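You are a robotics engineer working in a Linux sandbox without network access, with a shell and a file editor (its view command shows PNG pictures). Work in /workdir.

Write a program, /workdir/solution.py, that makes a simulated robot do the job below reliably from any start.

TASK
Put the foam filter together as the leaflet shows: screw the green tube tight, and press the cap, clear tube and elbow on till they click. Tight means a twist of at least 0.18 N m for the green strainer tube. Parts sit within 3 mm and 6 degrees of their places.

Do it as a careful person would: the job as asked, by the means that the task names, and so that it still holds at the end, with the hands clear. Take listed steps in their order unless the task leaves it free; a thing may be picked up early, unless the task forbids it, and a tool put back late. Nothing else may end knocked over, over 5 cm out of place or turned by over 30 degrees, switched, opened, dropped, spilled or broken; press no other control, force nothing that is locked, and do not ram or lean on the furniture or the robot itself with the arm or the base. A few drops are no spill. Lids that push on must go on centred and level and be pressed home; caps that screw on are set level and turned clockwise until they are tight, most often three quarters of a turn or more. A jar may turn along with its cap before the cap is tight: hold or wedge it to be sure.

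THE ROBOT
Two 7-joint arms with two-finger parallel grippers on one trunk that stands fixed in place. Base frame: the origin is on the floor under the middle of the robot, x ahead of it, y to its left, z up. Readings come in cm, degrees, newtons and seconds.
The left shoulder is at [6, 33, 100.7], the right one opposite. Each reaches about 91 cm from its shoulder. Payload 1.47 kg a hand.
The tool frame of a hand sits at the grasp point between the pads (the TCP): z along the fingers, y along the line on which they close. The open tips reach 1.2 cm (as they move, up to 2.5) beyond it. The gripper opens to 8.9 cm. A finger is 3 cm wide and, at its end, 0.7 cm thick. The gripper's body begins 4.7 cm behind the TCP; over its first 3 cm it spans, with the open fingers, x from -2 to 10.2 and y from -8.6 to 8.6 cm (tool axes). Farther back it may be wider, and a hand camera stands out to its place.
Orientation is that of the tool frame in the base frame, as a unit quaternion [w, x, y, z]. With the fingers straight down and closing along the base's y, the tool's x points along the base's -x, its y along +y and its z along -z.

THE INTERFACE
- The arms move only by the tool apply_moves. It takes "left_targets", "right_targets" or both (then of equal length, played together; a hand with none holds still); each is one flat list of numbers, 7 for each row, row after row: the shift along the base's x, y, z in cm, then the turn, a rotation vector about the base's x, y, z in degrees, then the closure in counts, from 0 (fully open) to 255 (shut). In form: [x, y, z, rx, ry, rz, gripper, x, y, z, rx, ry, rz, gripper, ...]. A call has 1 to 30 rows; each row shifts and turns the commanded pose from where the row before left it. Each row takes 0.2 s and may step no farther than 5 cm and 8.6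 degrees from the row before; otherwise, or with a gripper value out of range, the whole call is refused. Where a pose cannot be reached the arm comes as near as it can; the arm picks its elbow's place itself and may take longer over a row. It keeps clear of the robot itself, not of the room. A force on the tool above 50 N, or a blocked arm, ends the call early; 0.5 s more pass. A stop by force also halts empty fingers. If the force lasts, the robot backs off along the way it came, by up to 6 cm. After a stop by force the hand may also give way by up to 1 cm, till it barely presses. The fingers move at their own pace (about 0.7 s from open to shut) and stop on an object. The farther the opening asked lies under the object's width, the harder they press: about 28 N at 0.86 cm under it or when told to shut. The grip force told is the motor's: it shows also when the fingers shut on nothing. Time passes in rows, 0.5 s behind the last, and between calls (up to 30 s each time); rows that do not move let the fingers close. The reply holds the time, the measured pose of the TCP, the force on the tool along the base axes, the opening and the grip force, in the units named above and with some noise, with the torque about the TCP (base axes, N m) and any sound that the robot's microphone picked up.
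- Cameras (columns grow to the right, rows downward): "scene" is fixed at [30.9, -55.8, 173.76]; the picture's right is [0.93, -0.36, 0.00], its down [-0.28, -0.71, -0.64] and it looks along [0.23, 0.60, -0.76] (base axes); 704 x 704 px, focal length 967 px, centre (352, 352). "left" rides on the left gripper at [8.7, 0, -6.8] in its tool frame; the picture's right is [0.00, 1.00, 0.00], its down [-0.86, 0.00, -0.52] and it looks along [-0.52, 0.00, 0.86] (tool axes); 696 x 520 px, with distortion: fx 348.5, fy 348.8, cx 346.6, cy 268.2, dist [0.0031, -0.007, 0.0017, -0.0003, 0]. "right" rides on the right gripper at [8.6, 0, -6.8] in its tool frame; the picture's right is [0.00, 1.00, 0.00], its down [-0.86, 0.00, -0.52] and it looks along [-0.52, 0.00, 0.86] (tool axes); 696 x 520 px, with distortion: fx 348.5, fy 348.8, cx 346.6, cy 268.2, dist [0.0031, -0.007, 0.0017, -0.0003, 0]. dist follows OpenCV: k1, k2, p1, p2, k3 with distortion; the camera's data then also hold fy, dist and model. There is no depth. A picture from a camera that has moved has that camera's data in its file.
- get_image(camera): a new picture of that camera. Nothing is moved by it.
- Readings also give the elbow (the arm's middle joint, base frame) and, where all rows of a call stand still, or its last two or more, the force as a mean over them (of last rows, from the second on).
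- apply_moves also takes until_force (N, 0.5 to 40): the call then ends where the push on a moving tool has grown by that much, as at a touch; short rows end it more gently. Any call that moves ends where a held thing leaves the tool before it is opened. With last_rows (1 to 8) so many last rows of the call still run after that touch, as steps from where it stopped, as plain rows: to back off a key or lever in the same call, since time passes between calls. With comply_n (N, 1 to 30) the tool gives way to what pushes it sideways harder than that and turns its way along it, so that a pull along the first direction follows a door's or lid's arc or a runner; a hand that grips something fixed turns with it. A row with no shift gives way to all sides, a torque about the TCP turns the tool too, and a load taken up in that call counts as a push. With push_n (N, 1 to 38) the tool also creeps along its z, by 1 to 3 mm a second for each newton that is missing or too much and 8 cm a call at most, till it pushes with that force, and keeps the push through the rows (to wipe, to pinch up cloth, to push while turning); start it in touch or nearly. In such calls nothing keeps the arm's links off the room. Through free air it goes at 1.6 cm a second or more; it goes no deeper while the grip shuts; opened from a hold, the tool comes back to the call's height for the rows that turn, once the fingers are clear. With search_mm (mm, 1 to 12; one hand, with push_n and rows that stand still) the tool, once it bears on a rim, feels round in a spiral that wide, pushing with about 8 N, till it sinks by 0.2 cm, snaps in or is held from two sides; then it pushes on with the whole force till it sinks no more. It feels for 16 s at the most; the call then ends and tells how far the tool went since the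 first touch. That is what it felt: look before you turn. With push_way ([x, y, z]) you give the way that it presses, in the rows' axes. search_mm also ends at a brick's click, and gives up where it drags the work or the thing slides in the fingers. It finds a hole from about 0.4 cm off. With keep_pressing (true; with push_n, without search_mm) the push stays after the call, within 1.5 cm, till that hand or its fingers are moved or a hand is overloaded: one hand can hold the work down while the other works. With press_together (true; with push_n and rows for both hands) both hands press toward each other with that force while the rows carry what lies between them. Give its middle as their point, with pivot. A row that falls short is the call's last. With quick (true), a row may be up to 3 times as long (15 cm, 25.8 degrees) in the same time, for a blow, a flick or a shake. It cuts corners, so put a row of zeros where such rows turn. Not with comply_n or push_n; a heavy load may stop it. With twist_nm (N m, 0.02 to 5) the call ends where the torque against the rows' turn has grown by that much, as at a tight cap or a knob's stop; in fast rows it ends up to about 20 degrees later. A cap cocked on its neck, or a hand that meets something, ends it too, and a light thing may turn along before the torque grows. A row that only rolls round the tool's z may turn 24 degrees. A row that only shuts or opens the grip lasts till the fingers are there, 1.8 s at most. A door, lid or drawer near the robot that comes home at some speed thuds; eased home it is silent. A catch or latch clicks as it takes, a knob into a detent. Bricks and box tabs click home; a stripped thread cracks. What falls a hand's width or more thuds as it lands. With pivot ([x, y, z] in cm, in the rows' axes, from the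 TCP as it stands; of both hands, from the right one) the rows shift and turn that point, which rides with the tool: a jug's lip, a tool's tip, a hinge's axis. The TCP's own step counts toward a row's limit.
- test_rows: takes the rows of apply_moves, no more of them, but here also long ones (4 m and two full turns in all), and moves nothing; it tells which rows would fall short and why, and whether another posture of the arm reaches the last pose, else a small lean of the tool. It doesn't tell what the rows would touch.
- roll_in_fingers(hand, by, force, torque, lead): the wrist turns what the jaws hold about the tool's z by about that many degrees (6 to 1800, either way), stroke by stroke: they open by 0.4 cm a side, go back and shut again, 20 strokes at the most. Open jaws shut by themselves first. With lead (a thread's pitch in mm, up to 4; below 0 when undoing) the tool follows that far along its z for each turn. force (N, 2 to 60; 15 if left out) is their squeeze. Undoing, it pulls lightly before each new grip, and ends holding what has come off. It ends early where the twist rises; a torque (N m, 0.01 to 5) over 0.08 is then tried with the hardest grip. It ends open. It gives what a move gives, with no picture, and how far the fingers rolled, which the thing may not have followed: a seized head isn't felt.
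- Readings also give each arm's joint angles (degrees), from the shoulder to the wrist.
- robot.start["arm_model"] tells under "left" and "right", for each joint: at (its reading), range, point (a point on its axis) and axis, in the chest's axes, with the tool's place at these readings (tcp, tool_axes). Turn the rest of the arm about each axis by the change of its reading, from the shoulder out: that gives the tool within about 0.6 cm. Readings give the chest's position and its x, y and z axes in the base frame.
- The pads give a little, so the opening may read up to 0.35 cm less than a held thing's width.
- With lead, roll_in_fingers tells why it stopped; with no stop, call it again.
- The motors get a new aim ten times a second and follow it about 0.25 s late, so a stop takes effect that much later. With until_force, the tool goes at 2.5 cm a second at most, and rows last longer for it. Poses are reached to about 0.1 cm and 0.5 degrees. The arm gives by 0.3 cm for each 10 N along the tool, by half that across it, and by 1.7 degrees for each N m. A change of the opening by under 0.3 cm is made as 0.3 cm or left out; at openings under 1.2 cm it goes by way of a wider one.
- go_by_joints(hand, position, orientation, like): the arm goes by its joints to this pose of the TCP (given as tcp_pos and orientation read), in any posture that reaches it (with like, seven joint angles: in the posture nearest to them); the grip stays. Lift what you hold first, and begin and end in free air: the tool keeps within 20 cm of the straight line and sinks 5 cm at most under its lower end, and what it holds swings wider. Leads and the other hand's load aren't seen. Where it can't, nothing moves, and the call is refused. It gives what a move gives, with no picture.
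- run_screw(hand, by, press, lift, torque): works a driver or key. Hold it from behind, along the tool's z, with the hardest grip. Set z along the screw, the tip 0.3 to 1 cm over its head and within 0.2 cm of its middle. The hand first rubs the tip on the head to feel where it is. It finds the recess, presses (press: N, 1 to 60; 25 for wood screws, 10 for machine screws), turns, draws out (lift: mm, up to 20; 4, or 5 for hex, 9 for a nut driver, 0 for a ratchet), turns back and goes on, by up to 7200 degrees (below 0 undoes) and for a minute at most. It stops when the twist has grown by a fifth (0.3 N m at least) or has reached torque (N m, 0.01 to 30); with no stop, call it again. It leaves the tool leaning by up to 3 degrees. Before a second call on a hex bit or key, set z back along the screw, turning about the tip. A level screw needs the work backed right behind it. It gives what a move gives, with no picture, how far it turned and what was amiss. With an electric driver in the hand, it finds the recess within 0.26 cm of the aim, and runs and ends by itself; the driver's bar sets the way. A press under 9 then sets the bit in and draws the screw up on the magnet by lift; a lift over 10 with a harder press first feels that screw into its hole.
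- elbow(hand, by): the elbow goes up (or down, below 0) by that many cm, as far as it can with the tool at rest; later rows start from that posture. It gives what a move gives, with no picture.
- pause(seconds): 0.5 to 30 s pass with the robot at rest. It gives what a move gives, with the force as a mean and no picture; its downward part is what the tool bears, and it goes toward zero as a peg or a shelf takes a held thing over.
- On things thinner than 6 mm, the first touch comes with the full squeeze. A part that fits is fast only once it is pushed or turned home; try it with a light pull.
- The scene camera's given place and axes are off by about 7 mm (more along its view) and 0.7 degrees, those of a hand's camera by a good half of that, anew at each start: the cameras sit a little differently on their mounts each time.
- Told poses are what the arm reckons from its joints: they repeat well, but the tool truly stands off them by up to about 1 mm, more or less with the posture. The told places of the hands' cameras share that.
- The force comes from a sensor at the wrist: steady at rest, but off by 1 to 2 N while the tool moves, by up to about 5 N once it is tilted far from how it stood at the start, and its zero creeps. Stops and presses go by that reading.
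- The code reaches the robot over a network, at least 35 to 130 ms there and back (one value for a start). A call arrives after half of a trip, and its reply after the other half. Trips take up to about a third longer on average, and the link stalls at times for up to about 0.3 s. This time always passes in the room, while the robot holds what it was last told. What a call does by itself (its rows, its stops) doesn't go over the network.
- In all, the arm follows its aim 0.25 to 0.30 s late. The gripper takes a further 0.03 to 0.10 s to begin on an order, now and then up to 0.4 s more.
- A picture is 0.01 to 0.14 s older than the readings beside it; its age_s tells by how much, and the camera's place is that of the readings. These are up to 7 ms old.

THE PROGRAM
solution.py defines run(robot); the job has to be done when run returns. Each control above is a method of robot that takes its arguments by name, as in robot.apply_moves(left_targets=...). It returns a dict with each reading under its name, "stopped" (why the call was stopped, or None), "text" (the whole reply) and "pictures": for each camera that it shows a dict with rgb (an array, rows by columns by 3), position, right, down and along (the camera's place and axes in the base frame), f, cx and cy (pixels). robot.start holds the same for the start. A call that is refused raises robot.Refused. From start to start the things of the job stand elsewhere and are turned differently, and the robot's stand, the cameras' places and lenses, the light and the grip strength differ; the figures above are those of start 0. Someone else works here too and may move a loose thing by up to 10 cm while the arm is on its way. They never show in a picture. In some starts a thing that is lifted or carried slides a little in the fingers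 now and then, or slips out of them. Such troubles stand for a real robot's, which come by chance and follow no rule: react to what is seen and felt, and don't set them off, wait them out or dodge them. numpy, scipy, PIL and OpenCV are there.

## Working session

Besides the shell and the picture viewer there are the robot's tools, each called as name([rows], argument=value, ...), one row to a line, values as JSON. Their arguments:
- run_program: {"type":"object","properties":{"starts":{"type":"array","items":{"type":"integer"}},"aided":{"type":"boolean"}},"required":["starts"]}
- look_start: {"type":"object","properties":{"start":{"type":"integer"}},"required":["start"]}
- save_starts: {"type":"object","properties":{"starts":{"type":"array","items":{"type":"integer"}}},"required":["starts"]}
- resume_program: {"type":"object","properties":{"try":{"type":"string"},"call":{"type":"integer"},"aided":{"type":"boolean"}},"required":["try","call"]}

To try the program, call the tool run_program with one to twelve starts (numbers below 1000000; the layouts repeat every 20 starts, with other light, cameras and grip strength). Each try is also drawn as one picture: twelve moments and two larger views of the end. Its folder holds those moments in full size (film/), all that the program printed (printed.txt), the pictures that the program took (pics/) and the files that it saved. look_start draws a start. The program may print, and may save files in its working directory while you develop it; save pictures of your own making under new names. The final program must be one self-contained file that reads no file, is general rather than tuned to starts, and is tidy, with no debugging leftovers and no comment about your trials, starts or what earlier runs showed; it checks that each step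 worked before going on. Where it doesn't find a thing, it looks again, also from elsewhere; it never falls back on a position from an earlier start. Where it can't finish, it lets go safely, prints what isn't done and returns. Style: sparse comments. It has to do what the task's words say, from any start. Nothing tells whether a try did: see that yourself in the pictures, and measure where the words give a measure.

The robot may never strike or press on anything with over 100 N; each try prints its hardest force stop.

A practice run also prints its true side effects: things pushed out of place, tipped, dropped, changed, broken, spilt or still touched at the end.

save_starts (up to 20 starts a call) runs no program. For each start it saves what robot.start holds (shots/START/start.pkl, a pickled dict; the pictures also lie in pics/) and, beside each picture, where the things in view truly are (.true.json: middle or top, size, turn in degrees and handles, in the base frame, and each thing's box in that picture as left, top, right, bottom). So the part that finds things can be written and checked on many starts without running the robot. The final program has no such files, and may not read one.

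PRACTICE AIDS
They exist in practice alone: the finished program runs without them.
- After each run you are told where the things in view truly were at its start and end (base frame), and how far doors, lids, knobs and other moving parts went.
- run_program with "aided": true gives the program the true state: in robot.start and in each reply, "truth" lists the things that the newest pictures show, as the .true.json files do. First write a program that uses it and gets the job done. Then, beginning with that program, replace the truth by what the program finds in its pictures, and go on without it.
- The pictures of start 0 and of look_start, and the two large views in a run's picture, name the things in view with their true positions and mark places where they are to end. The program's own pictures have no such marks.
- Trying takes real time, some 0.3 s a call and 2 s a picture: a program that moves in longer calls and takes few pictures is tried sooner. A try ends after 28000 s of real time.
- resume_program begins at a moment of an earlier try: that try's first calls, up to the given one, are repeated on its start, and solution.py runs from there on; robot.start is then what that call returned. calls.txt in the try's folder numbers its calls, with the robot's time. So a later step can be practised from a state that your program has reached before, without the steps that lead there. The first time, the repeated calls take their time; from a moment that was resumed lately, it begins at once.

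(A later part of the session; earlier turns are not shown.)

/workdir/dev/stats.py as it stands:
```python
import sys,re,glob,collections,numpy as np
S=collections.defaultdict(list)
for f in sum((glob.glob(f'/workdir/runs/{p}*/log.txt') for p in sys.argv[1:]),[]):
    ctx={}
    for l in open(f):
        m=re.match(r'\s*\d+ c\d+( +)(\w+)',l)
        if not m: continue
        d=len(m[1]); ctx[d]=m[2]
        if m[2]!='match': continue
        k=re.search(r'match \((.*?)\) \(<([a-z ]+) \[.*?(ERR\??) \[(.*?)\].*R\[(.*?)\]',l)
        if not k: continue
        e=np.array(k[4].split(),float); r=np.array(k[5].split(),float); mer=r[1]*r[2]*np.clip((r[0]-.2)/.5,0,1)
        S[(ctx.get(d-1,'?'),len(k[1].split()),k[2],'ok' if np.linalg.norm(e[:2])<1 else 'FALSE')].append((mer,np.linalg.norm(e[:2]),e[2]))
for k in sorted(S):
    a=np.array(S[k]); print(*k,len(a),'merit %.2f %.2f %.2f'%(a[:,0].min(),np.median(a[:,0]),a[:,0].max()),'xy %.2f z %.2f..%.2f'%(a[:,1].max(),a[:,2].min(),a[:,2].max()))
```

run_program(starts=[60,61,62,63,64,65,66,67,68,69,70,71], aided=true)

```text
start 60: the program ran to its end; ended at 660 s after 460 calls; force stops 0; side effects: none; picture: runs/016_start60/film.png
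truly, at the start (base frame, cm): weighted filter foot middle [70.4, 18.5, 77.9], turned 20.0 degrees; ceramic bead cartridge middle [70.1, 44.1, 76.7], turned -88.0 degrees; coarse black foam ring middle [60.1, 33.3, 76.5], turned -88.0 degrees; medium blue foam ring middle [59.7, 43.6, 76.3], turned -88.0 degrees; fine yellow foam ring middle [70.5, 33.7, 76.2], turned -88.0 degrees; blue air stone middle [66.8, -12.1, 76.9], turned -88.0 degrees; green strainer tube middle [72.1, -6.4, 79.1], turned -88.0 degrees; black filter cap middle [60.6, -6.8, 76.6], turned -88.0 degrees; clear lift tube middle [72.6, -17.9, 78.4], turned -88.0 degrees; black outlet elbow middle [61.8, -18.3, 77.2], turned 2.0 degrees; fittings tray middle [66.3, -12.1, 75.7], turned -88.0 degrees
truly, at the end (base frame, cm): weighted filter foot middle [70.4, 18.6, 77.9], turned 10.0 degrees; ceramic bead cartridge middle [70.5, 18.6, 78.3], turned -121.0 degrees; coarse black foam ring middle [70.5, 18.6, 81.5], turned -96.0 degrees; medium blue foam ring middle [70.5, 18.6, 83.5], turned -114.0 degrees; fine yellow foam ring middle [70.5, 18.6, 85.2], turned -91.0 degrees; black filter cap middle [70.4, 18.6, 87.3], turned 34.0 degrees; clear lift tube middle [70.4, 18.6, 90.5], turned -65.0 degrees; black outlet elbow middle [71.0, 19.0, 94.3], turned 34.0 degrees; foam tray middle [65.1, 38.7, 75.6], turned -88.0 degrees; fittings tray middle [66.3, -12.1, 75.7], turned -88.0 degrees; tare key middle [84.4, -26.5, 77.7], slid to -0.0 (shut 0.0, open 0.2)
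truly, parts that move: tare key slides from 0 (shut) to 2 (open) mm: -0 at the start, -0 to -0 on the way, -0 at the end; on/off key slides from 0 (shut) to 2 (open) mm: -0 at the start, -0 to -0 on the way, -0 at the end
The filter is put together.

start 61: the program ran to its end; ended at 600 s after 412 calls; force stops 0; side effects: none; picture: runs/016_start61/film.png
truly, at the start (base frame, cm): weighted filter foot middle [59.8, 5.7, 77.9], turned 152.0 degrees; ceramic bead cartridge middle [59.3, 35.9, 76.7], turned -76.0 degrees; coarse black foam ring middle [51.7, 23.3, 76.5], turned -76.0 degrees; medium blue foam ring middle [49.2, 33.4, 76.3], turned -76.0 degrees; fine yellow foam ring middle [61.8, 25.8, 76.2], turned -76.0 degrees; blue air stone middle [51.1, -19.4, 76.9], turned -88.0 degrees; green strainer tube middle [56.4, -13.7, 79.1], turned -88.0 degrees; black filter cap middle [44.9, -14.2, 76.6], turned -88.0 degrees; clear lift tube middle [56.8, -25.2, 78.4], turned -88.0 degrees; black outlet elbow middle [46.0, -25.6, 77.2], turned 2.0 degrees; fittings tray middle [50.6, -19.5, 75.7], turned -88.0 degrees; foam tray middle [55.5, 29.6, 75.6], turned -76.0 degrees; on/off key middle [70.3, -33.7, 77.7], slid to -0.0 (shut 0.0, open 0.2); tare key middle [69.4, -36.5, 77.7], slid to -0.0 (shut 0.0, open 0.2); foam filter leaflet middle [81.0, 15.5, 88.3], turned -90.0 degrees
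truly, at the end (base frame, cm): weighted filter foot middle [59.9, 5.7, 77.9], turned 154.0 degrees; ceramic bead cartridge middle [59.8, 5.7, 78.3], turned -104.0 degrees; coarse black foam ring middle [59.9, 5.7, 81.5], turned -79.0 degrees; fine yellow foam ring middle [59.9, 5.7, 85.2], turned -99.0 degrees; blue air stone middle [59.9, 5.7, 84.7], turned -82.0 degrees; green strainer tube middle [59.9, 5.7, 83.3], turned -79.0 degrees; black filter cap middle [59.9, 5.7, 87.3], turned 36.0 degrees; clear lift tube middle [59.9, 5.7, 90.5], turned -61.0 degrees; foam tray middle [55.5, 29.6, 75.6], turned -76.0 degrees; fittings tray middle [50.6, -19.5, 75.7], turned -88.0 degrees; tare key middle [69.4, -36.5, 77.7], slid to -0.0 (shut 0.0, open 0.2); on/off key middle [70.3, -33.7, 77.7], slid to -0.0 (shut 0.0, open 0.2); right near flap middle [82.0, 53.6, 95.0], turned to 0.1 degrees (shut 90.0, open 0.0); digital scale middle [77.1, -33.5, 76.9], turned -109.0 degrees; twisted tape scrap middle [66.5, 51.8, 75.3], turned -112.0 degrees; foam filter leaflet middle [81.0, 15.5, 88.3], turned -90.0 degrees
truly, parts that move: on/off key slides from 0 (shut) to 2 (open) mm: -0 at the start, -0 to -0 on the way, -0 at the end; tare key slides from 0 (shut) to 2 (open) mm: -0 at the start, -0 to -0 on the way, -0 at the end; right near flap turns from 90 (shut) to 0 (open) degrees: 0.1 at the start, 0.1 to 0.1 on the way, 0.1 at the end; tape roll turns from 0 (shut) to 360 (open) degrees: 0 at the start, 0 to 0 on the way, 0 at the end; right lower flap turns from 90 (shut) to 0 (open) degrees: 0 at the start, 0 to 0 on the way, 0 at the end
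The filter is put together.

start 62: the program ran to its end; ended at 618 s after 447 calls; force stops 0; side effects: none; picture: runs/016_start62/film.png
truly, at the start (base frame, cm): weighted filter foot middle [76.5, -0.4, 77.9], turned -106.0 degrees; ceramic bead cartridge middle [75.6, 32.6, 76.7], turned -87.0 degrees; coarse black foam ring middle [65.7, 21.7, 76.5], turned -87.0 degrees; medium blue foam ring middle [65.2, 32.1, 76.3], turned -87.0 degrees; fine yellow foam ring middle [76.1, 22.2, 76.2], turned -87.0 degrees; blue air stone middle [67.2, -25.1, 76.9], turned -91.0 degrees; green strainer tube middle [72.8, -19.7, 79.1], turned -91.0 degrees; black filter cap middle [61.3, -19.5, 76.6], turned -91.0 degrees; clear lift tube middle [72.6, -31.2, 78.4], turned -91.0 degrees; black outlet elbow middle [61.8, -31.0, 77.2], turned -1.0 degrees; fittings tray middle [66.7, -25.1, 75.7], turned -91.0 degrees
truly, at the end (base frame, cm): weighted filter foot middle [76.4, -0.2, 77.9], turned -109.0 degrees; ceramic bead cartridge middle [76.4, -0.2, 78.3], turned -109.0 degrees; coarse black foam ring middle [76.4, -0.2, 81.5], turned -101.0 degrees; medium blue foam ring middle [76.4, -0.2, 83.5], turned -110.0 degrees; fine yellow foam ring middle [76.5, -0.2, 85.2], turned -106.0 degrees; blue air stone middle [76.5, -0.1, 84.7], turned -71.0 degrees; green strainer tube middle [76.4, -0.2, 83.3], turned -86.0 degrees; black filter cap middle [76.4, -0.2, 87.3], turned 26.0 degrees; clear lift tube middle [76.4, -0.2, 90.5], turned -68.0 degrees; black outlet elbow middle [77.1, 0.1, 94.3], turned 25.0 degrees; fittings tray middle [66.7, -25.1, 75.7], turned -91.0 degrees; foam tray middle [70.7, 27.2, 75.6], turned -87.0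 degrees; tare key middle [84.4, -36.5, 77.7], slid to -0.0 (shut 0.0, open 0.2); on/off key middle [85.3, -33.7, 77.7], slid to -0.0 (shut 0.0, open 0.2)
truly, parts that move: tare key slides from 0 (shut) to 2 (open) mm: -0 at the start, -0 to -0 on the way, -0 at the end; on/off key slides from 0 (shut) to 2 (open) mm: -0 at the start, -0 to -0 on the way, -0 at the end; tape roll turns from 0 (shut) to 360 (open) degrees: 0 at the start, 0 to 0 on the way, 0 at the end
The filter is put together.

start 63: the program ran to its end; ended at 611 s after 432 calls; force stops 0; side effects: none; picture: runs/016_start63/film.png
truly, at the start (base frame, cm): weighted filter foot middle [55.6, 15.2, 77.9], turned 127.0 degrees; ceramic bead cartridge middle [56.9, 43.5, 76.7], turned -88.0 degrees; coarse black foam ring middle [46.9, 32.7, 76.5], turned -88.0 degrees; medium blue foam ring middle [46.5, 43.1, 76.3], turned -88.0 degrees; fine yellow foam ring middle [57.3, 33.1, 76.2], turned -88.0 degrees; blue air stone middle [52.3, -15.2, 76.9], turned -90.0 degrees; green strainer tube middle [57.8, -9.7, 79.1], turned -90.0 degrees; black filter cap middle [46.3, -9.6, 76.6], turned -90.0 degrees; clear lift tube middle [57.7, -21.2, 78.4], turned -90.0 degrees; black outlet elbow middle [47.0, -21.1, 77.2], turned 0.0 degrees; fittings tray middle [51.8, -15.2, 75.7], turned -90.0 degrees; on/off key middle [70.3, -23.7, 77.7], slid to -0.0 (shut 0.0, open 0.2); tare key middle [69.4, -26.5, 77.7], slid to -0.0 (shut 0.0, open 0.2); foam tray middle [51.9, 38.1, 75.6], turned -88.0 degrees; digital scale middle [77.1, -23.5, 76.9], turned -109.0 degrees
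truly, at the end (base frame, cm): weighted filter foot middle [55.8, 15.4, 77.9], turned 118.0 degrees; ceramic bead cartridge middle [55.9, 15.3, 78.3], turned -126.0 degrees; coarse black foam ring middle [55.9, 15.4, 81.5], turned -96.0 degrees; medium blue foam ring middle [55.9, 15.4, 83.5], turned -142.0 degrees; fine yellow foam ring middle [55.9, 15.4, 85.2], turned -100.0 degrees; black filter cap middle [55.8, 15.4, 87.3], turned 29.0 degrees; clear lift tube middle [55.8, 15.4, 90.5], turned -60.0 degrees; black outlet elbow middle [56.5, 15.7, 94.3], turned 29.0 degrees; foam tray middle [51.9, 38.1, 75.6], turned -88.0 degrees; tare key middle [69.4, -26.5, 77.7], slid to -0.0 (shut 0.0, open 0.2); on/off key middle [70.3, -23.7, 77.7], slid to -0.0 (shut 0.0, open 0.2); fittings tray middle [51.8, -15.1, 75.7], turned -90.0 degrees; foam filter leaflet middle [79.1, 26.5, 88.3], turned -87.0 degrees; digital scale middle [77.1, -23.5, 76.9], turned -109.0 degrees; plastic scoop middle [68.5, -64.1, 77.1], turned 90.0 degrees
truly, parts that move: on/off key slides from 0 (shut) to 2 (open) mm: -0 at the start, -0 to -0 on the way, -0 at the end; tare key slides from 0 (shut) to 2 (open) mm: -0 at the start, -0 to -0 on the way, -0 at the end
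The filter is put together.

start 64: the program ran to its end; ended at 587 s after 420 calls; force stops 0; side effects: none; picture: runs/016_start64/film.png
truly, at the start (base frame, cm): weighted filter foot middle [67.9, -2.5, 77.9], turned -76.0 degrees; ceramic bead cartridge middle [69.8, 30.6, 76.7], turned -90.0 degrees; coarse black foam ring middle [59.3, 20.2, 76.5], turned -90.0 degrees; medium blue foam ring middle [59.4, 30.6, 76.3], turned -90.0 degrees; fine yellow foam ring middle [69.8, 20.2, 76.2], turned -90.0 degrees; blue air stone middle [61.3, -24.4, 76.9], turned -90.0 degrees; green strainer tube middle [66.8, -18.9, 79.1], turned -90.0 degrees; black filter cap middle [55.3, -18.9, 76.6], turned -90.0 degrees; clear lift tube middle [66.8, -30.4, 78.4], turned -90.0 degrees; black outlet elbow middle [56.0, -30.4, 77.2], turned 0.0 degrees; fittings tray middle [60.8, -24.4, 75.7], turned -90.0 degrees; twisted tape scrap middle [76.5, 46.8, 75.3], turned -112.0 degrees
truly, at the end (base frame, cm): weighted filter foot middle [67.8, -2.3, 77.9], turned -80.0 degrees; ceramic bead cartridge middle [67.9, -2.3, 78.3], turned -122.0 degrees; coarse black foam ring middle [67.8, -2.3, 81.5], turned -102.0 degrees; medium blue foam ring middle [67.8, -2.3, 83.5], turned -115.0 degrees; fine yellow foam ring middle [67.8, -2.3, 85.2], turned -105.0 degrees; blue air stone middle [67.8, -2.2, 84.7], turned -76.0 degrees; green strainer tube middle [67.8, -2.3, 83.3], turned -86.0 degrees; black filter cap middle [67.8, -2.3, 87.3], turned 28.0 degrees; clear lift tube middle [67.8, -2.3, 90.5], turned -65.0 degrees; black outlet elbow middle [68.5, -2.0, 94.3], turned 27.0 degrees; fittings tray middle [60.8, -24.3, 75.7], turned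 -90.0 degrees; foam tray middle [64.6, 25.4, 75.6], turned -90.0 degrees; tare key middle [79.4, -41.5, 77.7], slid to -0.0 (shut 0.0, open 0.2); on/off key middle [80.3, -38.7, 77.7], slid to -0.0 (shut 0.0, open 0.2); twisted tape scrap middle [76.5, 46.8, 75.3], turned -112.0 degrees
truly, parts that move: tare key slides from 0 (shut) to 2 (open) mm: -0 at the start, -0 to -0 on the way, -0 at the end; on/off key slides from 0 (shut) to 2 (open) mm: -0 at the start, -0 to -0 on the way, -0 at the end; tape roll turns from 0 (shut) to 360 (open) degrees: 0 at the start, 0 to 0 on the way, 0 at the end
The filter is put together.

start 65: the program ran to its end; ended at 665 s after 468 calls; force stops 0; side effects: none; picture: runs/016_start65/film.png
truly, at the start (base frame, cm): weighted filter foot middle [76.5, 6.1, 77.9], turned -70.0 degrees; ceramic bead cartridge middle [71.1, 34.7, 76.7], turned -78.0 degrees; coarse black foam ring middle [63.0, 22.4, 76.5], turned -78.0 degrees; medium blue foam ring middle [60.9, 32.6, 76.3], turned -78.0 degrees; fine yellow foam ring middle [73.2, 24.5, 76.2], turned -78.0 degrees; blue air stone middle [66.1, -26.0, 76.9], turned -95.0 degrees; green strainer tube middle [72.0, -21.0, 79.1], turned -95.0 degrees; black filter cap middle [60.6, -20.0, 76.6], turned -95.0 degrees; clear lift tube middle [71.0, -32.5, 78.4], turned -95.0 degrees; black outlet elbow middle [60.3, -31.5, 77.2], turned -5.0 degrees; foam tray middle [67.0, 28.6, 75.6], turned -78.0 degrees
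truly, at the end (base frame, cm): weighted filter foot middle [76.5, 5.9, 77.9], turned -77.0 degrees; ceramic bead cartridge middle [76.5, 5.9, 78.3], turned -86.0 degrees; coarse black foam ring middle [76.6, 5.9, 81.5], turned -98.0 degrees; medium blue foam ring middle [76.6, 5.9, 83.5], turned -98.0 degrees; fine yellow foam ring middle [76.5, 6.0, 85.2], turned -93.0 degrees; black filter cap middle [76.5, 5.9, 87.3], turned 29.0 degrees; clear lift tube middle [76.5, 5.9, 90.5], turned -67.0 degrees; black outlet elbow middle [77.2, 6.3, 94.3], turned 30.0 degrees; fittings tray middle [65.6, -25.9, 75.7], turned -95.0 degrees; foam tray middle [67.0, 28.6, 75.6], turned -78.0 degrees; tare key middle [84.4, -36.5, 77.7], slid to -0.0 (shut 0.0, open 0.2); on/off key middle [85.3, -33.7, 77.7], slid to -0.0 (shut 0.0, open 0.2)
truly, parts that move: tare key slides from 0 (shut) to 2 (open) mm: -0 at the start, -0 to -0 on the way, -0 at the end; on/off key slides from 0 (shut) to 2 (open) mm: -0 at the start, -0 to -0 on the way, -0 at the end; tape roll turns from 0 (shut) to 360 (open) degrees: 0 at the start, 0 to 0 on the way, 0 at the end
The filter is put together.

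start 66: the program ran to its end; ended at 642 s after 432 calls; force stops 0; side effects: none; picture: runs/016_start66/film.png
truly, at the start (base frame, cm): weighted filter foot middle [66.3, -0.8, 77.9], turned 103.0 degrees; ceramic bead cartridge middle [68.0, 25.5, 76.7], turned -98.0 degrees; coarse black foam ring middle [56.3, 16.5, 76.5], turned -98.0 degrees; medium blue foam ring middle [57.6, 26.8, 76.3], turned -98.0 degrees; fine yellow foam ring middle [66.6, 15.1, 76.2], turned -98.0 degrees; blue air stone middle [61.7, -33.4, 76.9], turned -88.0 degrees; green strainer tube middle [67.0, -27.8, 79.1], turned -88.0 degrees; black filter cap middle [55.5, -28.1, 76.6], turned -88.0 degrees; clear lift tube middle [67.4, -39.3, 78.4], turned -88.0 degrees; black outlet elbow middle [56.6, -39.6, 77.2], turned 2.0 degrees; fittings tray middle [61.2, -33.4, 75.7], turned -88.0 degrees; on/off key middle [80.3, -43.7, 77.7], slid to -0.0 (shut 0.0, open 0.2); tare key middle [79.4, -46.5, 77.7], slid to -0.0 (shut 0.0, open 0.2); digital scale middle [87.1, -43.5, 76.9], turned -108.0 degrees
truly, at the end (base frame, cm): weighted filter foot middle [66.4, -0.7, 77.9], turned 107.0 degrees; ceramic bead cartridge middle [66.4, -0.7, 78.3], turned -119.0 degrees; coarse black foam ring middle [66.4, -0.7, 81.5], turned -108.0 degrees; medium blue foam ring middle [66.4, -0.7, 83.5], turned -120.0 degrees; fine yellow foam ring middle [66.4, -0.7, 85.2], turned -107.0 degrees; green strainer tube middle [66.4, -0.7, 83.3], turned -67.0 degrees; black filter cap middle [66.4, -0.7, 87.3], turned 30.0 degrees; black outlet elbow middle [67.0, -0.3, 94.3], turned 30.0 degrees; fittings tray middle [61.2, -33.5, 75.7], turned -88.0 degrees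; foam tray middle [62.1, 21.0, 75.6], turned -98.0 degrees; twisted tape scrap middle [76.5, 41.8, 75.3], turned -112.0 degrees; on/off key middle [80.3, -43.7, 77.7], slid to -0.0 (shut 0.0, open 0.2); tare key middle [79.4, -46.5, 77.7], slid to -0.0 (shut 0.0, open 0.2)
truly, parts that move: on/off key slides from 0 (shut) to 2 (open) mm: -0 at the start, -0 to -0 on the way, -0 at the end; tare key slides from 0 (shut) to 2 (open) mm: -0 at the start, -0 to -0 on the way, -0 at the end
The filter is put together.

start 67: the program ran to its end; ended at 603 s after 440 calls; force stops 0; side effects: none; picture: runs/016_start67/film.png
truly, at the start (base frame, cm): weighted filter foot middle [60.1, 18.4, 77.9], turned 96.0 degrees; ceramic bead cartridge middle [61.4, 44.0, 76.7], turned -83.0 degrees; coarse black foam ring middle [52.4, 32.3, 76.5], turned -83.0 degrees; medium blue foam ring middle [51.1, 42.6, 76.3], turned -83.0 degrees; fine yellow foam ring middle [62.7, 33.6, 76.2], turned -83.0 degrees; blue air stone middle [56.9, -6.9, 76.9], turned -89.0 degrees; green strainer tube middle [62.3, -1.3, 79.1], turned -89.0 degrees; black filter cap middle [50.8, -1.4, 76.6], turned -89.0 degrees; clear lift tube middle [62.4, -12.8, 78.4], turned -89.0 degrees; black outlet elbow middle [51.6, -12.9, 77.2], turned 1.0 degrees; foam tray middle [56.9, 38.1, 75.6], turned -83.0 degrees; plastic scoop middle [73.5, -64.1, 77.1], turned 90.0 degrees
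truly, at the end (base frame, cm): weighted filter foot middle [60.1, 18.3, 77.9], turned 89.0 degrees; ceramic bead cartridge middle [60.2, 18.3, 78.3], turned -116.0 degrees; coarse black foam ring middle [60.2, 18.2, 81.5], turned -117.0 degrees; medium blue foam ring middle [60.2, 18.2, 83.5], turned -92.0 degrees; fine yellow foam ring middle [60.2, 18.2, 85.2], turned -95.0 degrees; black filter cap middle [60.1, 18.3, 87.3], turned 39.0 degrees; clear lift tube middle [60.1, 18.3, 90.5], turned -65.0 degrees; black outlet elbow middle [60.7, 18.7, 94.3], turned 39.0 degrees; foam tray middle [56.9, 38.1, 75.6], turned -83.0 degrees; tare key middle [74.4, -26.5, 77.7], slid to -0.0 (shut 0.0, open 0.2); foam filter leaflet middle [82.1, 26.3, 88.3], turned -94.0 degrees; on/off key middle [75.3, -23.7, 77.7], slid to -0.0 (shut 0.0, open 0.2); fittings tray middle [56.3, -6.9, 75.7], turned -90.0 degrees; digital scale middle [82.1, -23.5, 76.9], turned -109.0 degrees
truly, parts that move: tare key slides from 0 (shut) to 2 (open) mm: -0 at the start, -0 to -0 on the way, -0 at the end; on/off key slides from 0 (shut) to 2 (open) mm: -0 at the start, -0 to -0 on the way, -0 at the end; tape roll turns from 0 (shut) to 360 (open) degrees: 0 at the start, 0 to 0 on the way, 0 at the end; right near flap turns from 90 (shut) to 0 (open) degrees: 0.1 at the start, 0.1 to 0.1 on the way, 0.1 at the end
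The filter is put together.

start 68: the program ran to its end; ended at 606 s after 437 calls; force stops 0; side effects: none; picture: runs/016_start68/film.png
truly, at the start (base frame, cm): weighted filter foot middle [58.9, 9.3, 77.9], turned -87.0 degrees; ceramic bead cartridge middle [66.5, 36.1, 76.7], turned -91.0 degrees; coarse black foam ring middle [55.9, 25.9, 76.5], turned -91.0 degrees; medium blue foam ring middle [56.1, 36.3, 76.3], turned -91.0 degrees; fine yellow foam ring middle [66.3, 25.7, 76.2], turned -91.0 degrees; blue air stone middle [55.8, -22.7, 76.9], turned -89.0 degrees; green strainer tube middle [61.2, -17.1, 79.1], turned -89.0 degrees; black filter cap middle [49.7, -17.3, 76.6], turned -89.0 degrees; clear lift tube middle [61.4, -28.6, 78.4], turned -89.0 degrees; black outlet elbow middle [50.7, -28.8, 77.2], turned 1.0 degrees; fittings tray middle [55.3, -22.7, 75.7], turned -89.0 degrees; foam tray middle [61.2, 31.0, 75.6], turned -91.0 degrees
truly, at the end (base frame, cm): weighted filter foot middle [58.9, 9.2, 77.9], turned -86.0 degrees; ceramic bead cartridge middle [59.0, 9.2, 78.3], turned -118.0 degrees; coarse black foam ring middle [58.9, 9.2, 81.5], turned -103.0 degrees; medium blue foam ring middle [58.9, 9.2, 83.5], turned -124.0 degrees; fine yellow foam ring middle [58.9, 9.2, 85.2], turned -104.0 degrees; green strainer tube middle [58.9, 9.2, 83.3], turned -71.0 degrees; black filter cap middle [58.9, 9.2, 87.3], turned 42.0 degrees; black outlet elbow middle [59.5, 9.7, 94.3], turned 42.0 degrees; foam tray middle [61.2, 31.0, 75.6], turned -91.0 degrees; fittings tray middle [55.3, -22.7, 75.7], turned -89.0 degrees; tare key middle [74.4, -36.5, 77.7], slid to -0.0 (shut 0.0, open 0.2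); on/off key middle [75.3, -33.7, 77.7], slid to -0.0 (shut 0.0, open 0.2); digital scale middle [82.1, -33.5, 76.9], turned -109.0 degrees; foam filter leaflet middle [84.6, 15.9, 88.3], turned -90.0 degrees
truly, parts that move: tare key slides from 0 (shut) to 2 (open) mm: -0 at the start, -0 to -0 on the way, -0 at the end; on/off key slides from 0 (shut) to 2 (open) mm: -0 at the start, -0 to -0 on the way, -0 at the end
The filter is put together.

start 69: the program ran to its end; ended at 578 s after 418 calls; force stops 0; side effects: none; picture: runs/016_start69/film.png
truly, at the start (base frame, cm): weighted filter foot middle [57.3, -8.2, 77.9], turned -162.0 degrees; ceramic bead cartridge middle [59.2, 23.4, 76.7], turned -75.0 degrees; coarse black foam ring middle [51.8, 10.7, 76.5], turned -75.0 degrees; medium blue foam ring middle [49.1, 20.8, 76.3], turned -75.0 degrees; fine yellow foam ring middle [61.8, 13.3, 76.2], turned -75.0 degrees; blue air stone middle [51.7, -34.5, 76.9], turned -93.0 degrees; green strainer tube middle [57.5, -29.3, 79.1], turned -93.0 degrees; black filter cap middle [46.0, -28.8, 76.6], turned -93.0 degrees; clear lift tube middle [56.9, -40.8, 78.4], turned -93.0 degrees; black outlet elbow middle [46.2, -40.3, 77.2], turned -3.0 degrees; foam tray middle [55.5, 17.0, 75.6], turned -75.0 degrees; fittings tray middle [51.2, -34.5, 75.7], turned -93.0 degrees; foam filter leaflet middle [81.0, 5.5, 88.3], turned -90.0 degrees
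truly, at the end (base frame, cm): weighted filter foot middle [57.4, -7.9, 77.9], turned -163.0 degrees; ceramic bead cartridge middle [57.4, -7.9, 78.3], turned -104.0 degrees; coarse black foam ring middle [57.4, -7.9, 81.5], turned -89.0 degrees; medium blue foam ring middle [57.4, -7.9, 83.5], turned -100.0 degrees; fine yellow foam ring middle [57.3, -7.8, 85.2], turned -88.0 degrees; blue air stone middle [57.3, -7.8, 84.7], turned -48.0 degrees; green strainer tube middle [57.4, -7.9, 83.3], turned -83.0 degrees; black filter cap middle [57.4, -7.9, 87.3], turned 26.0 degrees; clear lift tube middle [57.4, -7.9, 90.5], turned -58.0 degrees; black outlet elbow middle [58.0, -7.6, 94.3], turned 26.0 degrees; fittings tray middle [51.2, -34.5, 75.7], turned -93.0 degrees; foam tray middle [55.5, 17.0, 75.6], turned -75.0 degrees; on/off key middle [70.3, -43.7, 77.7], slid to -0.0 (shut 0.0, open 0.2); tare key middle [69.4, -46.5, 77.7], slid to -0.0 (shut 0.0, open 0.2); digital scale middle [77.1, -43.5, 76.9], turned -109.0 degrees
truly, parts that move: tape roll turns from 0 (shut) to 360 (open) degrees: 0 at the start, 0 to 0 on the way, 0 at the end; on/off key slides from 0 (shut) to 2 (open) mm: -0 at the start, -0 to -0 on the way, -0 at the end; tare key slides from 0 (shut) to 2 (open) mm: -0 at the start, -0 to -0 on the way, -0 at the end
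The filter is put together.

start 70: the program ran to its end; ended at 647 s after 451 calls; force stops 0; side effects: none; picture: runs/016_start70/film.png
truly, at the start (base frame, cm): weighted filter foot middle [63.4, -1.9, 77.9], turned -180.0 degrees; ceramic bead cartridge middle [57.1, 26.0, 76.7], turned -79.0 degrees; coarse black foam ring middle [48.9, 13.8, 76.5], turned -79.0 degrees; medium blue foam ring middle [46.9, 24.0, 76.3], turned -79.0 degrees; fine yellow foam ring middle [59.1, 15.8, 76.2], turned -79.0 degrees; blue air stone middle [52.2, -33.3, 76.9], turned -89.0 degrees; green strainer tube middle [57.6, -27.7, 79.1], turned -89.0 degrees; black filter cap middle [46.1, -27.9, 76.6], turned -89.0 degrees; clear lift tube middle [57.8, -39.2, 78.4], turned -89.0 degrees; black outlet elbow middle [47.0, -39.4, 77.2], turned 1.0 degrees; fittings tray middle [51.7, -33.3, 75.7], turned -89.0 degrees; foam tray middle [53.0, 19.9, 75.6], turned -79.0 degrees; on/off key middle [70.3, -43.7, 77.7], slid to -0.0 (shut 0.0, open 0.2); tare key middle [69.4, -46.5, 77.7], slid to -0.0 (shut 0.0, open 0.2); digital scale middle [77.1, -43.5, 76.9], turned -108.0 degrees; foam filter leaflet middle [81.0, 5.5, 88.3], turned -90.0 degrees
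truly, at the end (base frame, cm): weighted filter foot middle [63.2, -2.0, 77.9], turned -179.0 degrees; ceramic bead cartridge middle [63.2, -2.1, 78.3], turned -103.0 degrees; coarse black foam ring middle [63.3, -2.1, 81.5], turned -83.0 degrees; medium blue foam ring middle [63.3, -2.0, 83.5], turned -78.0 degrees; fine yellow foam ring middle [63.2, -2.0, 85.2], turned -89.0 degrees; green strainer tube middle [63.2, -2.0, 83.3], turned -73.0 degrees; black filter cap middle [63.2, -2.0, 87.3], turned 28.0 degrees; clear lift tube middle [63.2, -2.0, 90.5], turned -53.0 degrees; fittings tray middle [51.7, -33.3, 75.7], turned -89.0 degrees; foam tray middle [53.0, 19.9, 75.6], turned -79.0 degrees; right near flap middle [82.0, 43.6, 95.0], turned to 0.1 degrees (shut 90.0, open 0.0); on/off key middle [70.3, -43.7, 77.7], slid to -0.0 (shut 0.0, open 0.2); tare key middle [69.4, -46.5, 77.7], slid to -0.0 (shut 0.0, open 0.2); box near wall middle [81.9, 50.8, 95.0], turned to -0.0 degrees (shut 0.0, open 90.0); right lower flap middle [86.6, 43.7, 94.7], turned to 0.0 degrees (shut 90.0, open 0.0); digital scale middle [77.1, -43.5, 76.9], turned -108.0 degrees
truly, parts that move: on/off key slides from 0 (shut) to 2 (open) mm: -0 at the start, -0 to -0 on the way, -0 at the end; tare key slides from 0 (shut) to 2 (open) mm: -0 at the start, -0 to -0 on the way, -0 at the end; right near flap turns from 90 (shut) to 0 (open) degrees: 0.1 at the start, 0.1 to 0.1 on the way, 0.1 at the end; tape roll turns from 0 (shut) to 360 (open) degrees: 0 at the start, 0 to 0 on the way, 0 at the end; box near wall turns from 0 (shut) to 90 (open) degrees: -0 at the start, -0 to -0 on the way, -0 at the end; right lower flap turns from 90 (shut) to 0 (open) degrees: 0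 at the start, 0 to 0 on the way, 0 at the end; left near flap turns from 90 (shut) to 0 (open) degrees: 0.1 at the start, 0.1 to 0.1 on the way, 0.1 at the end
The filter is put together.

start 71: the program ran to its end; ended at 612 s after 426 calls; force stops 0; side effects: none; picture: runs/016_start71/film.png
truly, at the start (base frame, cm): weighted filter foot middle [62.2, 21.2, 77.9], turned 82.0 degrees; ceramic bead cartridge middle [60.7, 47.8, 76.7], turned -90.0 degrees; coarse black foam ring middle [50.2, 37.5, 76.5], turned -90.0 degrees; medium blue foam ring middle [50.3, 47.9, 76.3], turned -90.0 degrees; fine yellow foam ring middle [60.6, 37.4, 76.2], turned -90.0 degrees; blue air stone middle [55.8, -13.0, 76.9], turned -88.0 degrees; green strainer tube middle [61.2, -7.4, 79.1], turned -88.0 degrees; black filter cap middle [49.7, -7.7, 76.6], turned -88.0 degrees; clear lift tube middle [61.5, -18.9, 78.4], turned -88.0 degrees; black outlet elbow middle [50.7, -19.1, 77.2], turned 2.0 degrees; foam tray middle [55.5, 42.7, 75.6], turned -90.0 degrees; fittings tray middle [55.3, -13.0, 75.7], turned -88.0 degrees; twisted tape scrap middle [71.5, 61.8, 75.3], turned -112.0 degrees; on/off key middle [75.3, -23.7, 77.7], slid to -0.0 (shut 0.0, open 0.2); tare key middle [74.4, -26.5, 77.7], slid to -0.0 (shut 0.0, open 0.2); tape strip middle [82.8, 53.3, 80.1], turned -79.0 degrees
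truly, at the end (base frame, cm): weighted filter foot middle [62.3, 21.5, 77.9], turned 82.0 degrees; ceramic bead cartridge middle [62.2, 21.5, 78.3], turned -115.0 degrees; coarse black foam ring middle [62.3, 21.4, 81.5], turned -113.0 degrees; medium blue foam ring middle [62.3, 21.4, 83.5], turned -113.0 degrees; fine yellow foam ring middle [62.4, 21.4, 85.2], turned -110.0 degrees; black filter cap middle [62.3, 21.5, 87.3], turned 38.0 degrees; clear lift tube middle [62.3, 21.5, 90.5], turned -56.0 degrees; black outlet elbow middle [62.9, 21.9, 94.3], turned 38.0 degrees; foam tray middle [55.5, 42.7, 75.6], turned -90.0 degrees; fittings tray middle [55.4, -13.0, 75.7], turned -89.0 degrees; tare key middle [74.4, -26.5, 77.7], slid to -0.0 (shut 0.0, open 0.2); on/off key middle [75.3, -23.7, 77.7], slid to -0.0 (shut 0.0, open 0.2); foam filter leaflet middle [84.1, 26.8, 88.3], turned -91.0 degrees; digital scale middle [82.1, -23.5, 76.9], turned -109.0 degrees
truly, parts that move: on/off key slides from 0 (shut) to 2 (open) mm: -0 at the start, -0 to -0 on the way, -0 at the end; tare key slides from 0 (shut) to 2 (open) mm: -0 at the start, -0 to -0 on the way, -0 at the end; right near flap turns from 90 (shut) to 0 (open) degrees: 0.1 at the start, 0.1 to 0.1 on the way, 0.1 at the end; right lower flap turns from 90 (shut) to 0 (open) degrees: 0 at the start, 0 to 0 on the way, 0 at the end
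The filter is put together.
```

```bash
cd /workdir && grep -n "!!\|TROUBLE\|SAID Try\| seek" runs/016*/log.txt | cut -c1-190; for f in runs/016*/log.txt; do echo -n "$f "; grep END $f | sed "s/.*'cap': (\(\[[^]]*\]\), [0-9.]*, \([0-9]*\), \(-\?[0-9.]*\)).*/cap \1 \2 \3/" | tr '\n' ' ';  grep END $f | sed "s/.*'elbow': (\(\[[^]]*\]\), [0-9.]*, \([0-9]*\), \(-\?[0-9.]*\)).*/elbow \1 \2 \3/"; done; cat runs/016*/log.txt | grep TEXT | sed 's/^.*TEXT //; s/[0-9.]\+/N/g' | cut -c1-110 | sort | uniq -c | sort -rn | head -20; python3 dev/stats.py 016 | grep -v "^survey 1" | awk '$0~/FALSE/ || $(NF-6)<0.5'
```

```text
runs/016_start60/log.txt:80:  123 c80    !! SLID green tube tool [ 0.   -0.02 -0.07] world [-0.04  0.03  0.05] tilt 0 6 gap 2.36 24.8
runs/016_start60/log.txt:83:  124 c82    !! SLID green tube tool [-0.03 -0.04  0.01] world [-0.01  0.05 -0.02] tilt 6 0 gap 2.36 24.2
runs/016_start60/log.txt:100:  147 c98    !! SLID green tube tool [0.02 0.03 0.1 ] world [ 0.08 -0.05 -0.05] tilt 0 5 gap 2.36 24.3
runs/016_start60/log.txt:304:  434 c292    !! SLID air stone tool [-0.17 -0.05  0.21] world [ 0.01  0.05 -0.27] tilt 1 1 gap 1.4 17.8
runs/016_start62/log.txt:193:  293 c184    !! SLID black ring tool [-0.11 -0.07  0.07] world [-0.01  0.07 -0.13] tilt 0 4 gap 5.18 0.6
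runs/016_start62/log.txt:256:  351 c234    !! MOVED yellow ring [76.1, 22.2, 76.2] [76.8, 25.4, 76.2] [75.4, 77.0] tilt 0 yaw -87.0 -88.0
runs/016_start62/log.txt:257:  353 c236    !! MOVED yellow ring [76.8, 25.4, 76.2] [77.5, 28.3, 76.2] [75.4, 77.0] tilt 0 yaw -88.0 -87.0
runs/016_start62/log.txt:259:  353 c236    seek (yellow ring)
runs/016_start63/log.txt:354:  498 c345    !! SLID clear tube tool [ 0.   -0.09 -0.02] world [-0.07  0.05  0.02] tilt 0 4 gap 1.76 18.3
runs/016_start63/log.txt:357:  500 c347    !! SLID clear tube tool [ 0.01  0.1  -0.03] world [ 0.06 -0.08  0.03] tilt 4 0 gap 1.76 18.9
runs/016_start64/log.txt:244:  347 c228    !! SLID yellow ring tool [-0.15  0.04  0.2 ] world [-0.01 -0.05 -0.25] tilt 0 2 gap 5.2 0.6
runs/016_start64/log.txt:419:  531 c378    !! SLID elbow tool [-0.13  0.05 -0.03] world [-0.08 -0.09 -0.06] tilt 0 3 gap 2.33 27.1
runs/016_start65/log.txt:28:   50 c27    !! MOVED cartridge [71.1, 34.7, 76.7] [70.2, 31.8, 76.7] [75.4, 78.0] tilt 0 yaw -78.0 -79.0
runs/016_start65/log.txt:30:   50 c27    seek (cartridge)
runs/016_start67/log.txt:32:   66 c37    !! SLID cartridge tool [-0.04  0.27 -0.08] world [-0.03 -0.28  0.04] tilt 0 0 gap 5.57 16.6
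runs/016_start67/log.txt:197:  298 c189    !! SLID black ring tool [0.04 0.23 0.05] world [ 0.1  -0.22 -0.01] tilt 0 0 gap 5.24 1.4
runs/016_start67/log.txt:256:  360 c243    !! SLID yellow ring tool [0.12 0.19 0.08] world [ 0.14 -0.18  0.02] tilt 0 0 gap 5.19 0.8
runs/016_start69/log.txt:57:   89 c56    !! MOVED green tube [57.5, -29.3, 79.1] [54.8, -28.0, 79.1] [75.4, 82.8] tilt 0 yaw -93.0 -94.0
runs/016_start69/log.txt:59:   89 c56    seek (green tube)
runs/016_start71/log.txt:35:   67 c38    !! SLID cartridge tool [-0.03 -0.02  0.06] world [ 0.02  0.01 -0.06] tilt 0 3 gap 5.47 16.7
runs/016_start71/log.txt:297:  424 c287    !! SLID cap tool [-0.17  0.08 -0.16] world [-0.25 -0.03  0.01] tilt 0 0 gap 4.56 15.2
runs/016_start60/log.txt cap [70.4, 18.6, 87.3] 0 34.0 elbow [71.0, 19.0, 94.3] 0 34.0
runs/016_start61/log.txt cap [59.9, 5.7, 87.3] 0 36.0 elbow [60.5, 6.1, 94.3] 0 36.0
runs/016_start62/log.txt cap [76.4, -0.2, 87.3] 0 26.0 elbow [77.1, 0.1, 94.3] 0 25.0
runs/016_start63/log.txt cap [55.8, 15.4, 87.3] 0 29.0 elbow [56.5, 15.7, 94.3] 0 29.0
runs/016_start64/log.txt cap [67.8, -2.3, 87.3] 0 28.0 elbow [68.5, -2.0, 94.3] 0 27.0
runs/016_start65/log.txt cap [76.5, 5.9, 87.3] 0 29.0 elbow [77.2, 6.3, 94.3] 0 30.0
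runs/016_start66/log.txt cap [66.4, -0.7, 87.3] 0 30.0 elbow [67.0, -0.3, 94.3] 0 30.0
runs/016_start67/log.txt cap [60.1, 18.3, 87.3] 0 39.0 elbow [60.7, 18.7, 94.3] 0 39.0
runs/016_start68/log.txt cap [58.9, 9.2, 87.3] 0 42.0 elbow [59.5, 9.7, 94.3] 0 42.0
runs/016_start69/log.txt cap [57.4, -7.9, 87.3] 0 26.0 elbow [58.0, -7.6, 94.3] 0 26.0
runs/016_start70/log.txt cap [63.2, -2.0, 87.3] 0 28.0 elbow [63.9, -1.7, 94.3] 0 27.0
runs/016_start71/log.txt cap [62.3, 21.5, 87.3] 0 38.0 elbow [62.9, 21.9, 94.3] 0 38.0
    107 stopped in row N (right hand): the force on the tool changed by as much as was asked; the commanded pose now l
     77 stopped in row N (left hand): the force on the tool changed by as much as was asked; the commanded pose now li
     36 heard: snap
     15 stopped in row N (left hand): the held thing left the tool; the commanded pose is now the measured one
      8 stopped in row N (right hand): the torque grew by the amount asked; the commanded pose is now the measured one
      6 stopped in row N (left hand): the torque grew by the amount asked; the commanded pose is now the measured one
inspect 2 air stone ok 36 merit 0.27 0.46 0.67 xy 0.40 z -0.16..2.54
inspect 2 black ring ok 60 merit 0.18 0.40 0.79 xy 0.38 z -0.15..5.56
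inspect 2 blue ring ok 36 merit 0.44 0.75 0.84 xy 0.16 z -0.06..2.39
inspect 2 cartridge ok 36 merit 0.30 0.50 0.78 xy 0.40 z -0.29..2.65
inspect 2 clear tube ok 96 merit 0.06 0.65 1.26 xy 0.42 z -0.09..5.40
inspect 2 elbow ok 72 merit 0.13 0.43 0.61 xy 0.37 z -0.02..2.41
inspect 2 green tube ok 120 merit 0.05 0.37 0.84 xy 0.43 z -0.12..5.49
inspect 2 yellow ring ok 24 merit 0.47 0.80 0.85 xy 0.22 z -0.03..0.89
pick 1 air stone ok 12 merit 0.44 0.58 0.75 xy 0.24 z -0.05..0.24
pick 1 cartridge ok 12 merit 0.38 0.63 0.74 xy 0.15 z 0.01..0.22
pick 1 elbow ok 12 merit 0.38 0.66 0.84 xy 0.19 z -0.06..0.26
pick 2 cartridge FALSE 1 merit 0.21 0.21 0.21 xy 2.96 z 0.03..0.03
pick 2 green tube FALSE 1 merit 0.19 0.19 0.19 xy 2.92 z 0.01..0.01
pick 2 yellow ring FALSE 1 merit 0.21 0.21 0.21 xy 4.52 z 0.01..0.01
put_on 1 air stone ok 24 merit 0.29 0.48 0.61 xy 0.21 z -0.03..0.30
put_on 1 black ring ok 24 merit 0.38 0.60 0.68 xy 0.21 z -0.07..0.55
put_on 1 cap ok 24 merit 0.41 0.52 0.71 xy 0.19 z -0.06..0.24
put_on 1 cartridge ok 24 merit 0.40 0.64 0.86 xy 0.23 z 0.00..0.45
put_on 1 elbow ok 24 merit 0.19 0.44 0.59 xy 0.22 z -0.07..0.24
put_on 1 green tube FALSE 2 merit 0.52 0.57 0.62 xy 1.03 z -0.02..0.05
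put_on 1 green tube ok 28 merit 0.49 0.59 0.70 xy 0.78 z -0.06..0.22
put_on 1 yellow ring ok 24 merit 0.48 0.71 0.80 xy 0.19 z -0.05..0.46
```

View /workdir/runs/016_start70/film.png

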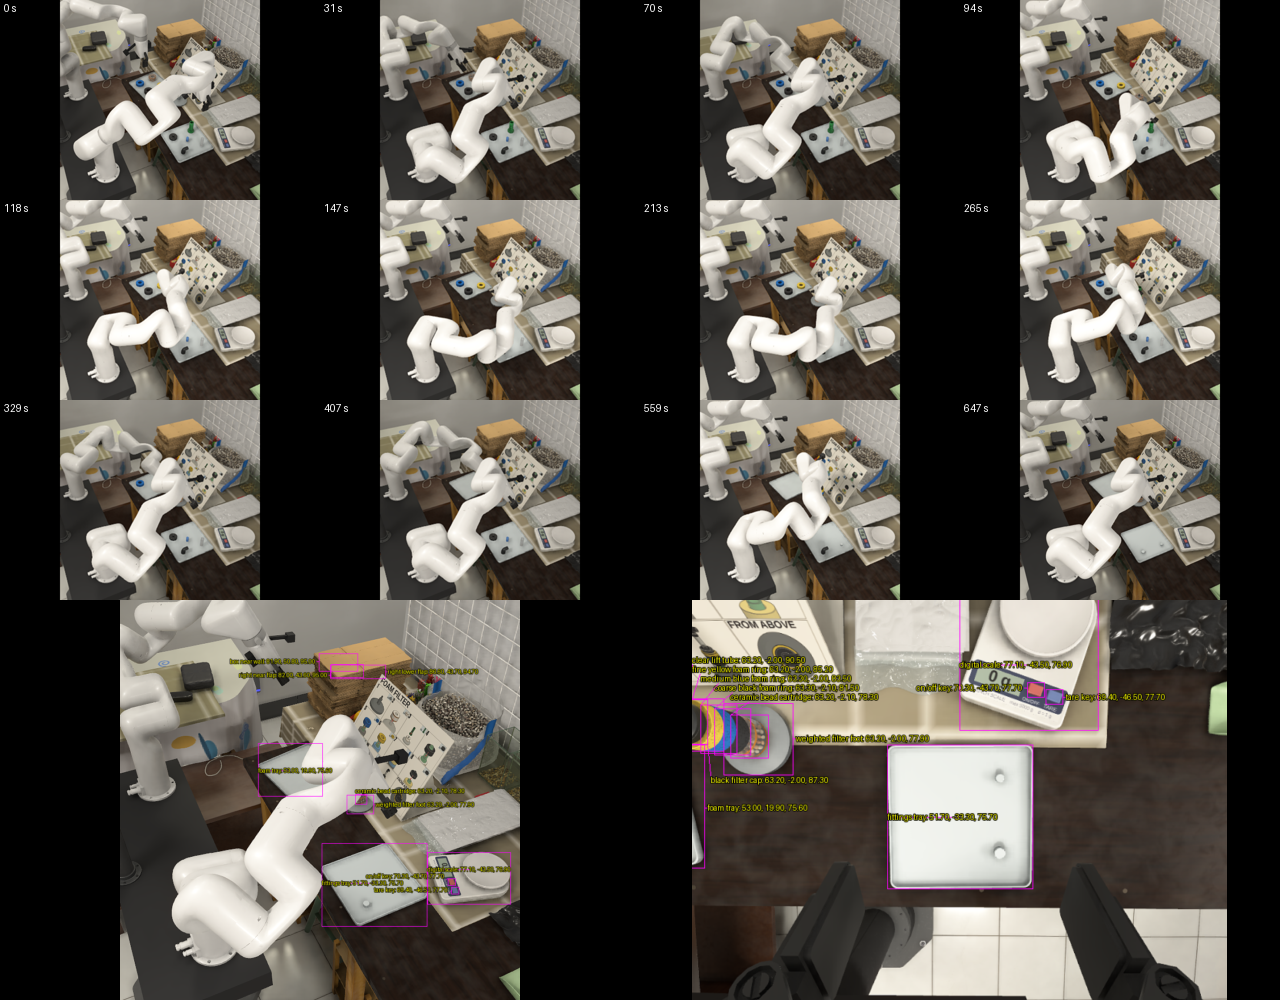

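```bash
cd /workdir && sed -n 52,122p runs/016_start60/log.txt | grep -v "  \. \[" | cut -c1-170 | sed 's/TEXT stopped in row.*/TEXT stop/'
```

```text
   82 c49  fit (green tube)
   82 c49   pick (green tube)
   82 c49    plan  -> (left -30.87 40 -12.61)  
   86 c53    match (v14 v15) (<green tube [72.19 -6.36 75.4 ] t0.0 ERR [0.09 0.04 0.  ] T0> R[ 1.    0.87  0.99 82.5 ])
   90 c55    lower (81.47) -> -0.10  
   93 c57    grip (1.37) -> None gap 2.36 24.5 J[ -14.   82.   75.   80. -107.   45.   47.] 
   95 c59    match (v16) (<green tube [72.19 -6.34 78.63] t0.1 ERR [0.09 0.06 0.03] T0> R[ 0.63  0.87  0.99 45.  ])
   95 c59   pick  -> left  
   95 c59   put_on (left green tube)
   99 c62    match (v17) (<green tube [64.1  20.05 83.49] t0.3 ERR [ 0.1   0.05 -0.01] T0> R[ 0.63  0.76  0.99 45.  ])
   99 c62    find_stack  -> True (<foot [70.45 18.55 75.  ] t0.0 ERR [0.05 0.05 0.  ] T0>) 
  100 c64    match (v18) (<green tube [69.51 18.79 82.45] t8.3 ERR [-0.99  0.29  0.05] T0> R[ 0.62  0.74  0.99 36.  ])
  104 c67      TEXT stop
  105 c68      TEXT stop
  105 c68     lower (85.44) -> 1.57  
  110 c71      TEXT stop
  110 c71     lower (85.44) -> 1.57  
  115 c74      TEXT stop
  115 c74     lower (85.44) -> 1.55  
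  120 c77      TEXT stop
  120 c77     lower (85.44) -> 1.51  
  120 c77    work_down (85.44 1.05) -> False  
  123 c80    !! SLID green tube tool [ 0.   -0.02 -0.07] world [-0.04  0.03  0.05] tilt 0 6 gap 2.36 24.8
  123 c80    match (v19) (<green tube [65.01 19.69 83.52] t6.2 ERR [ 0.51 -0.11  0.22] T6> R[ 0.59  0.64  0.98 41.  ])
  123 c80    find_stack  -> True (<foot [70.47 18.55 75.  ] t0.0 ERR [0.07 0.05 0.  ] T0>) 
  124 c82    !! SLID green tube tool [-0.03 -0.04  0.01] world [-0.01  0.05 -0.02] tilt 6 0 gap 2.36 24.2
  124 c82    match (v20) (<green tube [69.65 18.81 82.54] t7.3 ERR [-0.75  0.21  0.04] T0> R[ 0.61  0.77  0.99 35.  ])
  128 c85      TEXT stop
  129 c86      TEXT stop
  129 c86     lower (85.48) -> 1.46  
  134 c89      TEXT stop
  134 c89     lower (85.48) -> 1.46  
  139 c92      TEXT stop
  139 c92     lower (85.48) -> 1.42  
  144 c95      TEXT stop
  144 c95     lower (85.48) -> 1.41  
  144 c95    work_down (85.48 1.05) -> False  
  147 c98    !! SLID green tube tool [0.02 0.03 0.1 ] world [ 0.08 -0.05 -0.05] tilt 0 5 gap 2.36 24.3
  147 c98    match (v21) (<green tube [64.24 19.99 83.42] t0.5 ERR [-0.26  0.09  0.12] T5> R[ 0.63  0.75  0.96 36.  ])
  147 c98    find_stack  -> True (<foot [70.45 18.53 75.  ] t0.0 ERR [0.15 0.03 0.  ] T0>) 
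  148 c100    match (v22) (<green tube [71.15 18.34 82.51] t5.5 ERR [ 0.45 -0.06  0.11] T5> R[ 0.63  0.8   0.99 42.  ])
  153 c103      TEXT stop
  154 c104      TEXT stop
  154 c104     lower (85.55) -> 0.60  
  154 c104    work_down (85.55 1.05) -> True  
  156 c105    grip (3.67) -> None gap 3.67 0.1 J[ -52.   64.   74.  111. -113.   39.   67.] 
  157 c106   inspect (green tube)
  157 c106    stance  -> (left P[70.82 18.45 90.63])  
  161 c111    find_stack  -> True (<foot [70.47 18.5  75.  ] t0.0 ERR [0.07 0.   0.  ] T0>) 
  161 c111    match (v23 v24) (<green tube [70.47 18.52 79.99] t0.2 ERR [ 0.07  0.02 -0.01] T0> R[ 1.    0.83  0.99 85.  ])
  161 c111    match (v23 v24) (<green tube [70.47 18.52 80.  ] t0.2 ERR [ 0.07  0.02 -0.  ] T0> R[ 1.    0.83  0.99 85.  ])
  161 c111    match (v23 v24) (<green tube [70.44 18.51 81.79] t0.4 ERR [0.04 0.01 1.79] T0> R[ 1.    0.37  0.95 84.5 ])
  161 c111    match (v23 v24) (<green tube [70.25 18.54 83.27] t0.4 ERR [-0.15  0.04  3.27] T0> R[ 1.    0.23  0.85 85.5 ])
  161 c111    match (v23 v24) (<green tube [70.12 18.58 84.84] t0.2 ERR [-0.28  0.08  4.84] T0> R[ 1.    0.15  0.72 88.  ])
  161 c111   inspect  -> (<green tube [70.47 18.52 79.99] t0.2 ERR [ 0.07  0.02 -0.01] T0> (v23 v24))  
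  161 c111   screw (green tube)
  161 c111    sweep_round  -> (left 40 -62.67 37.33)  
```

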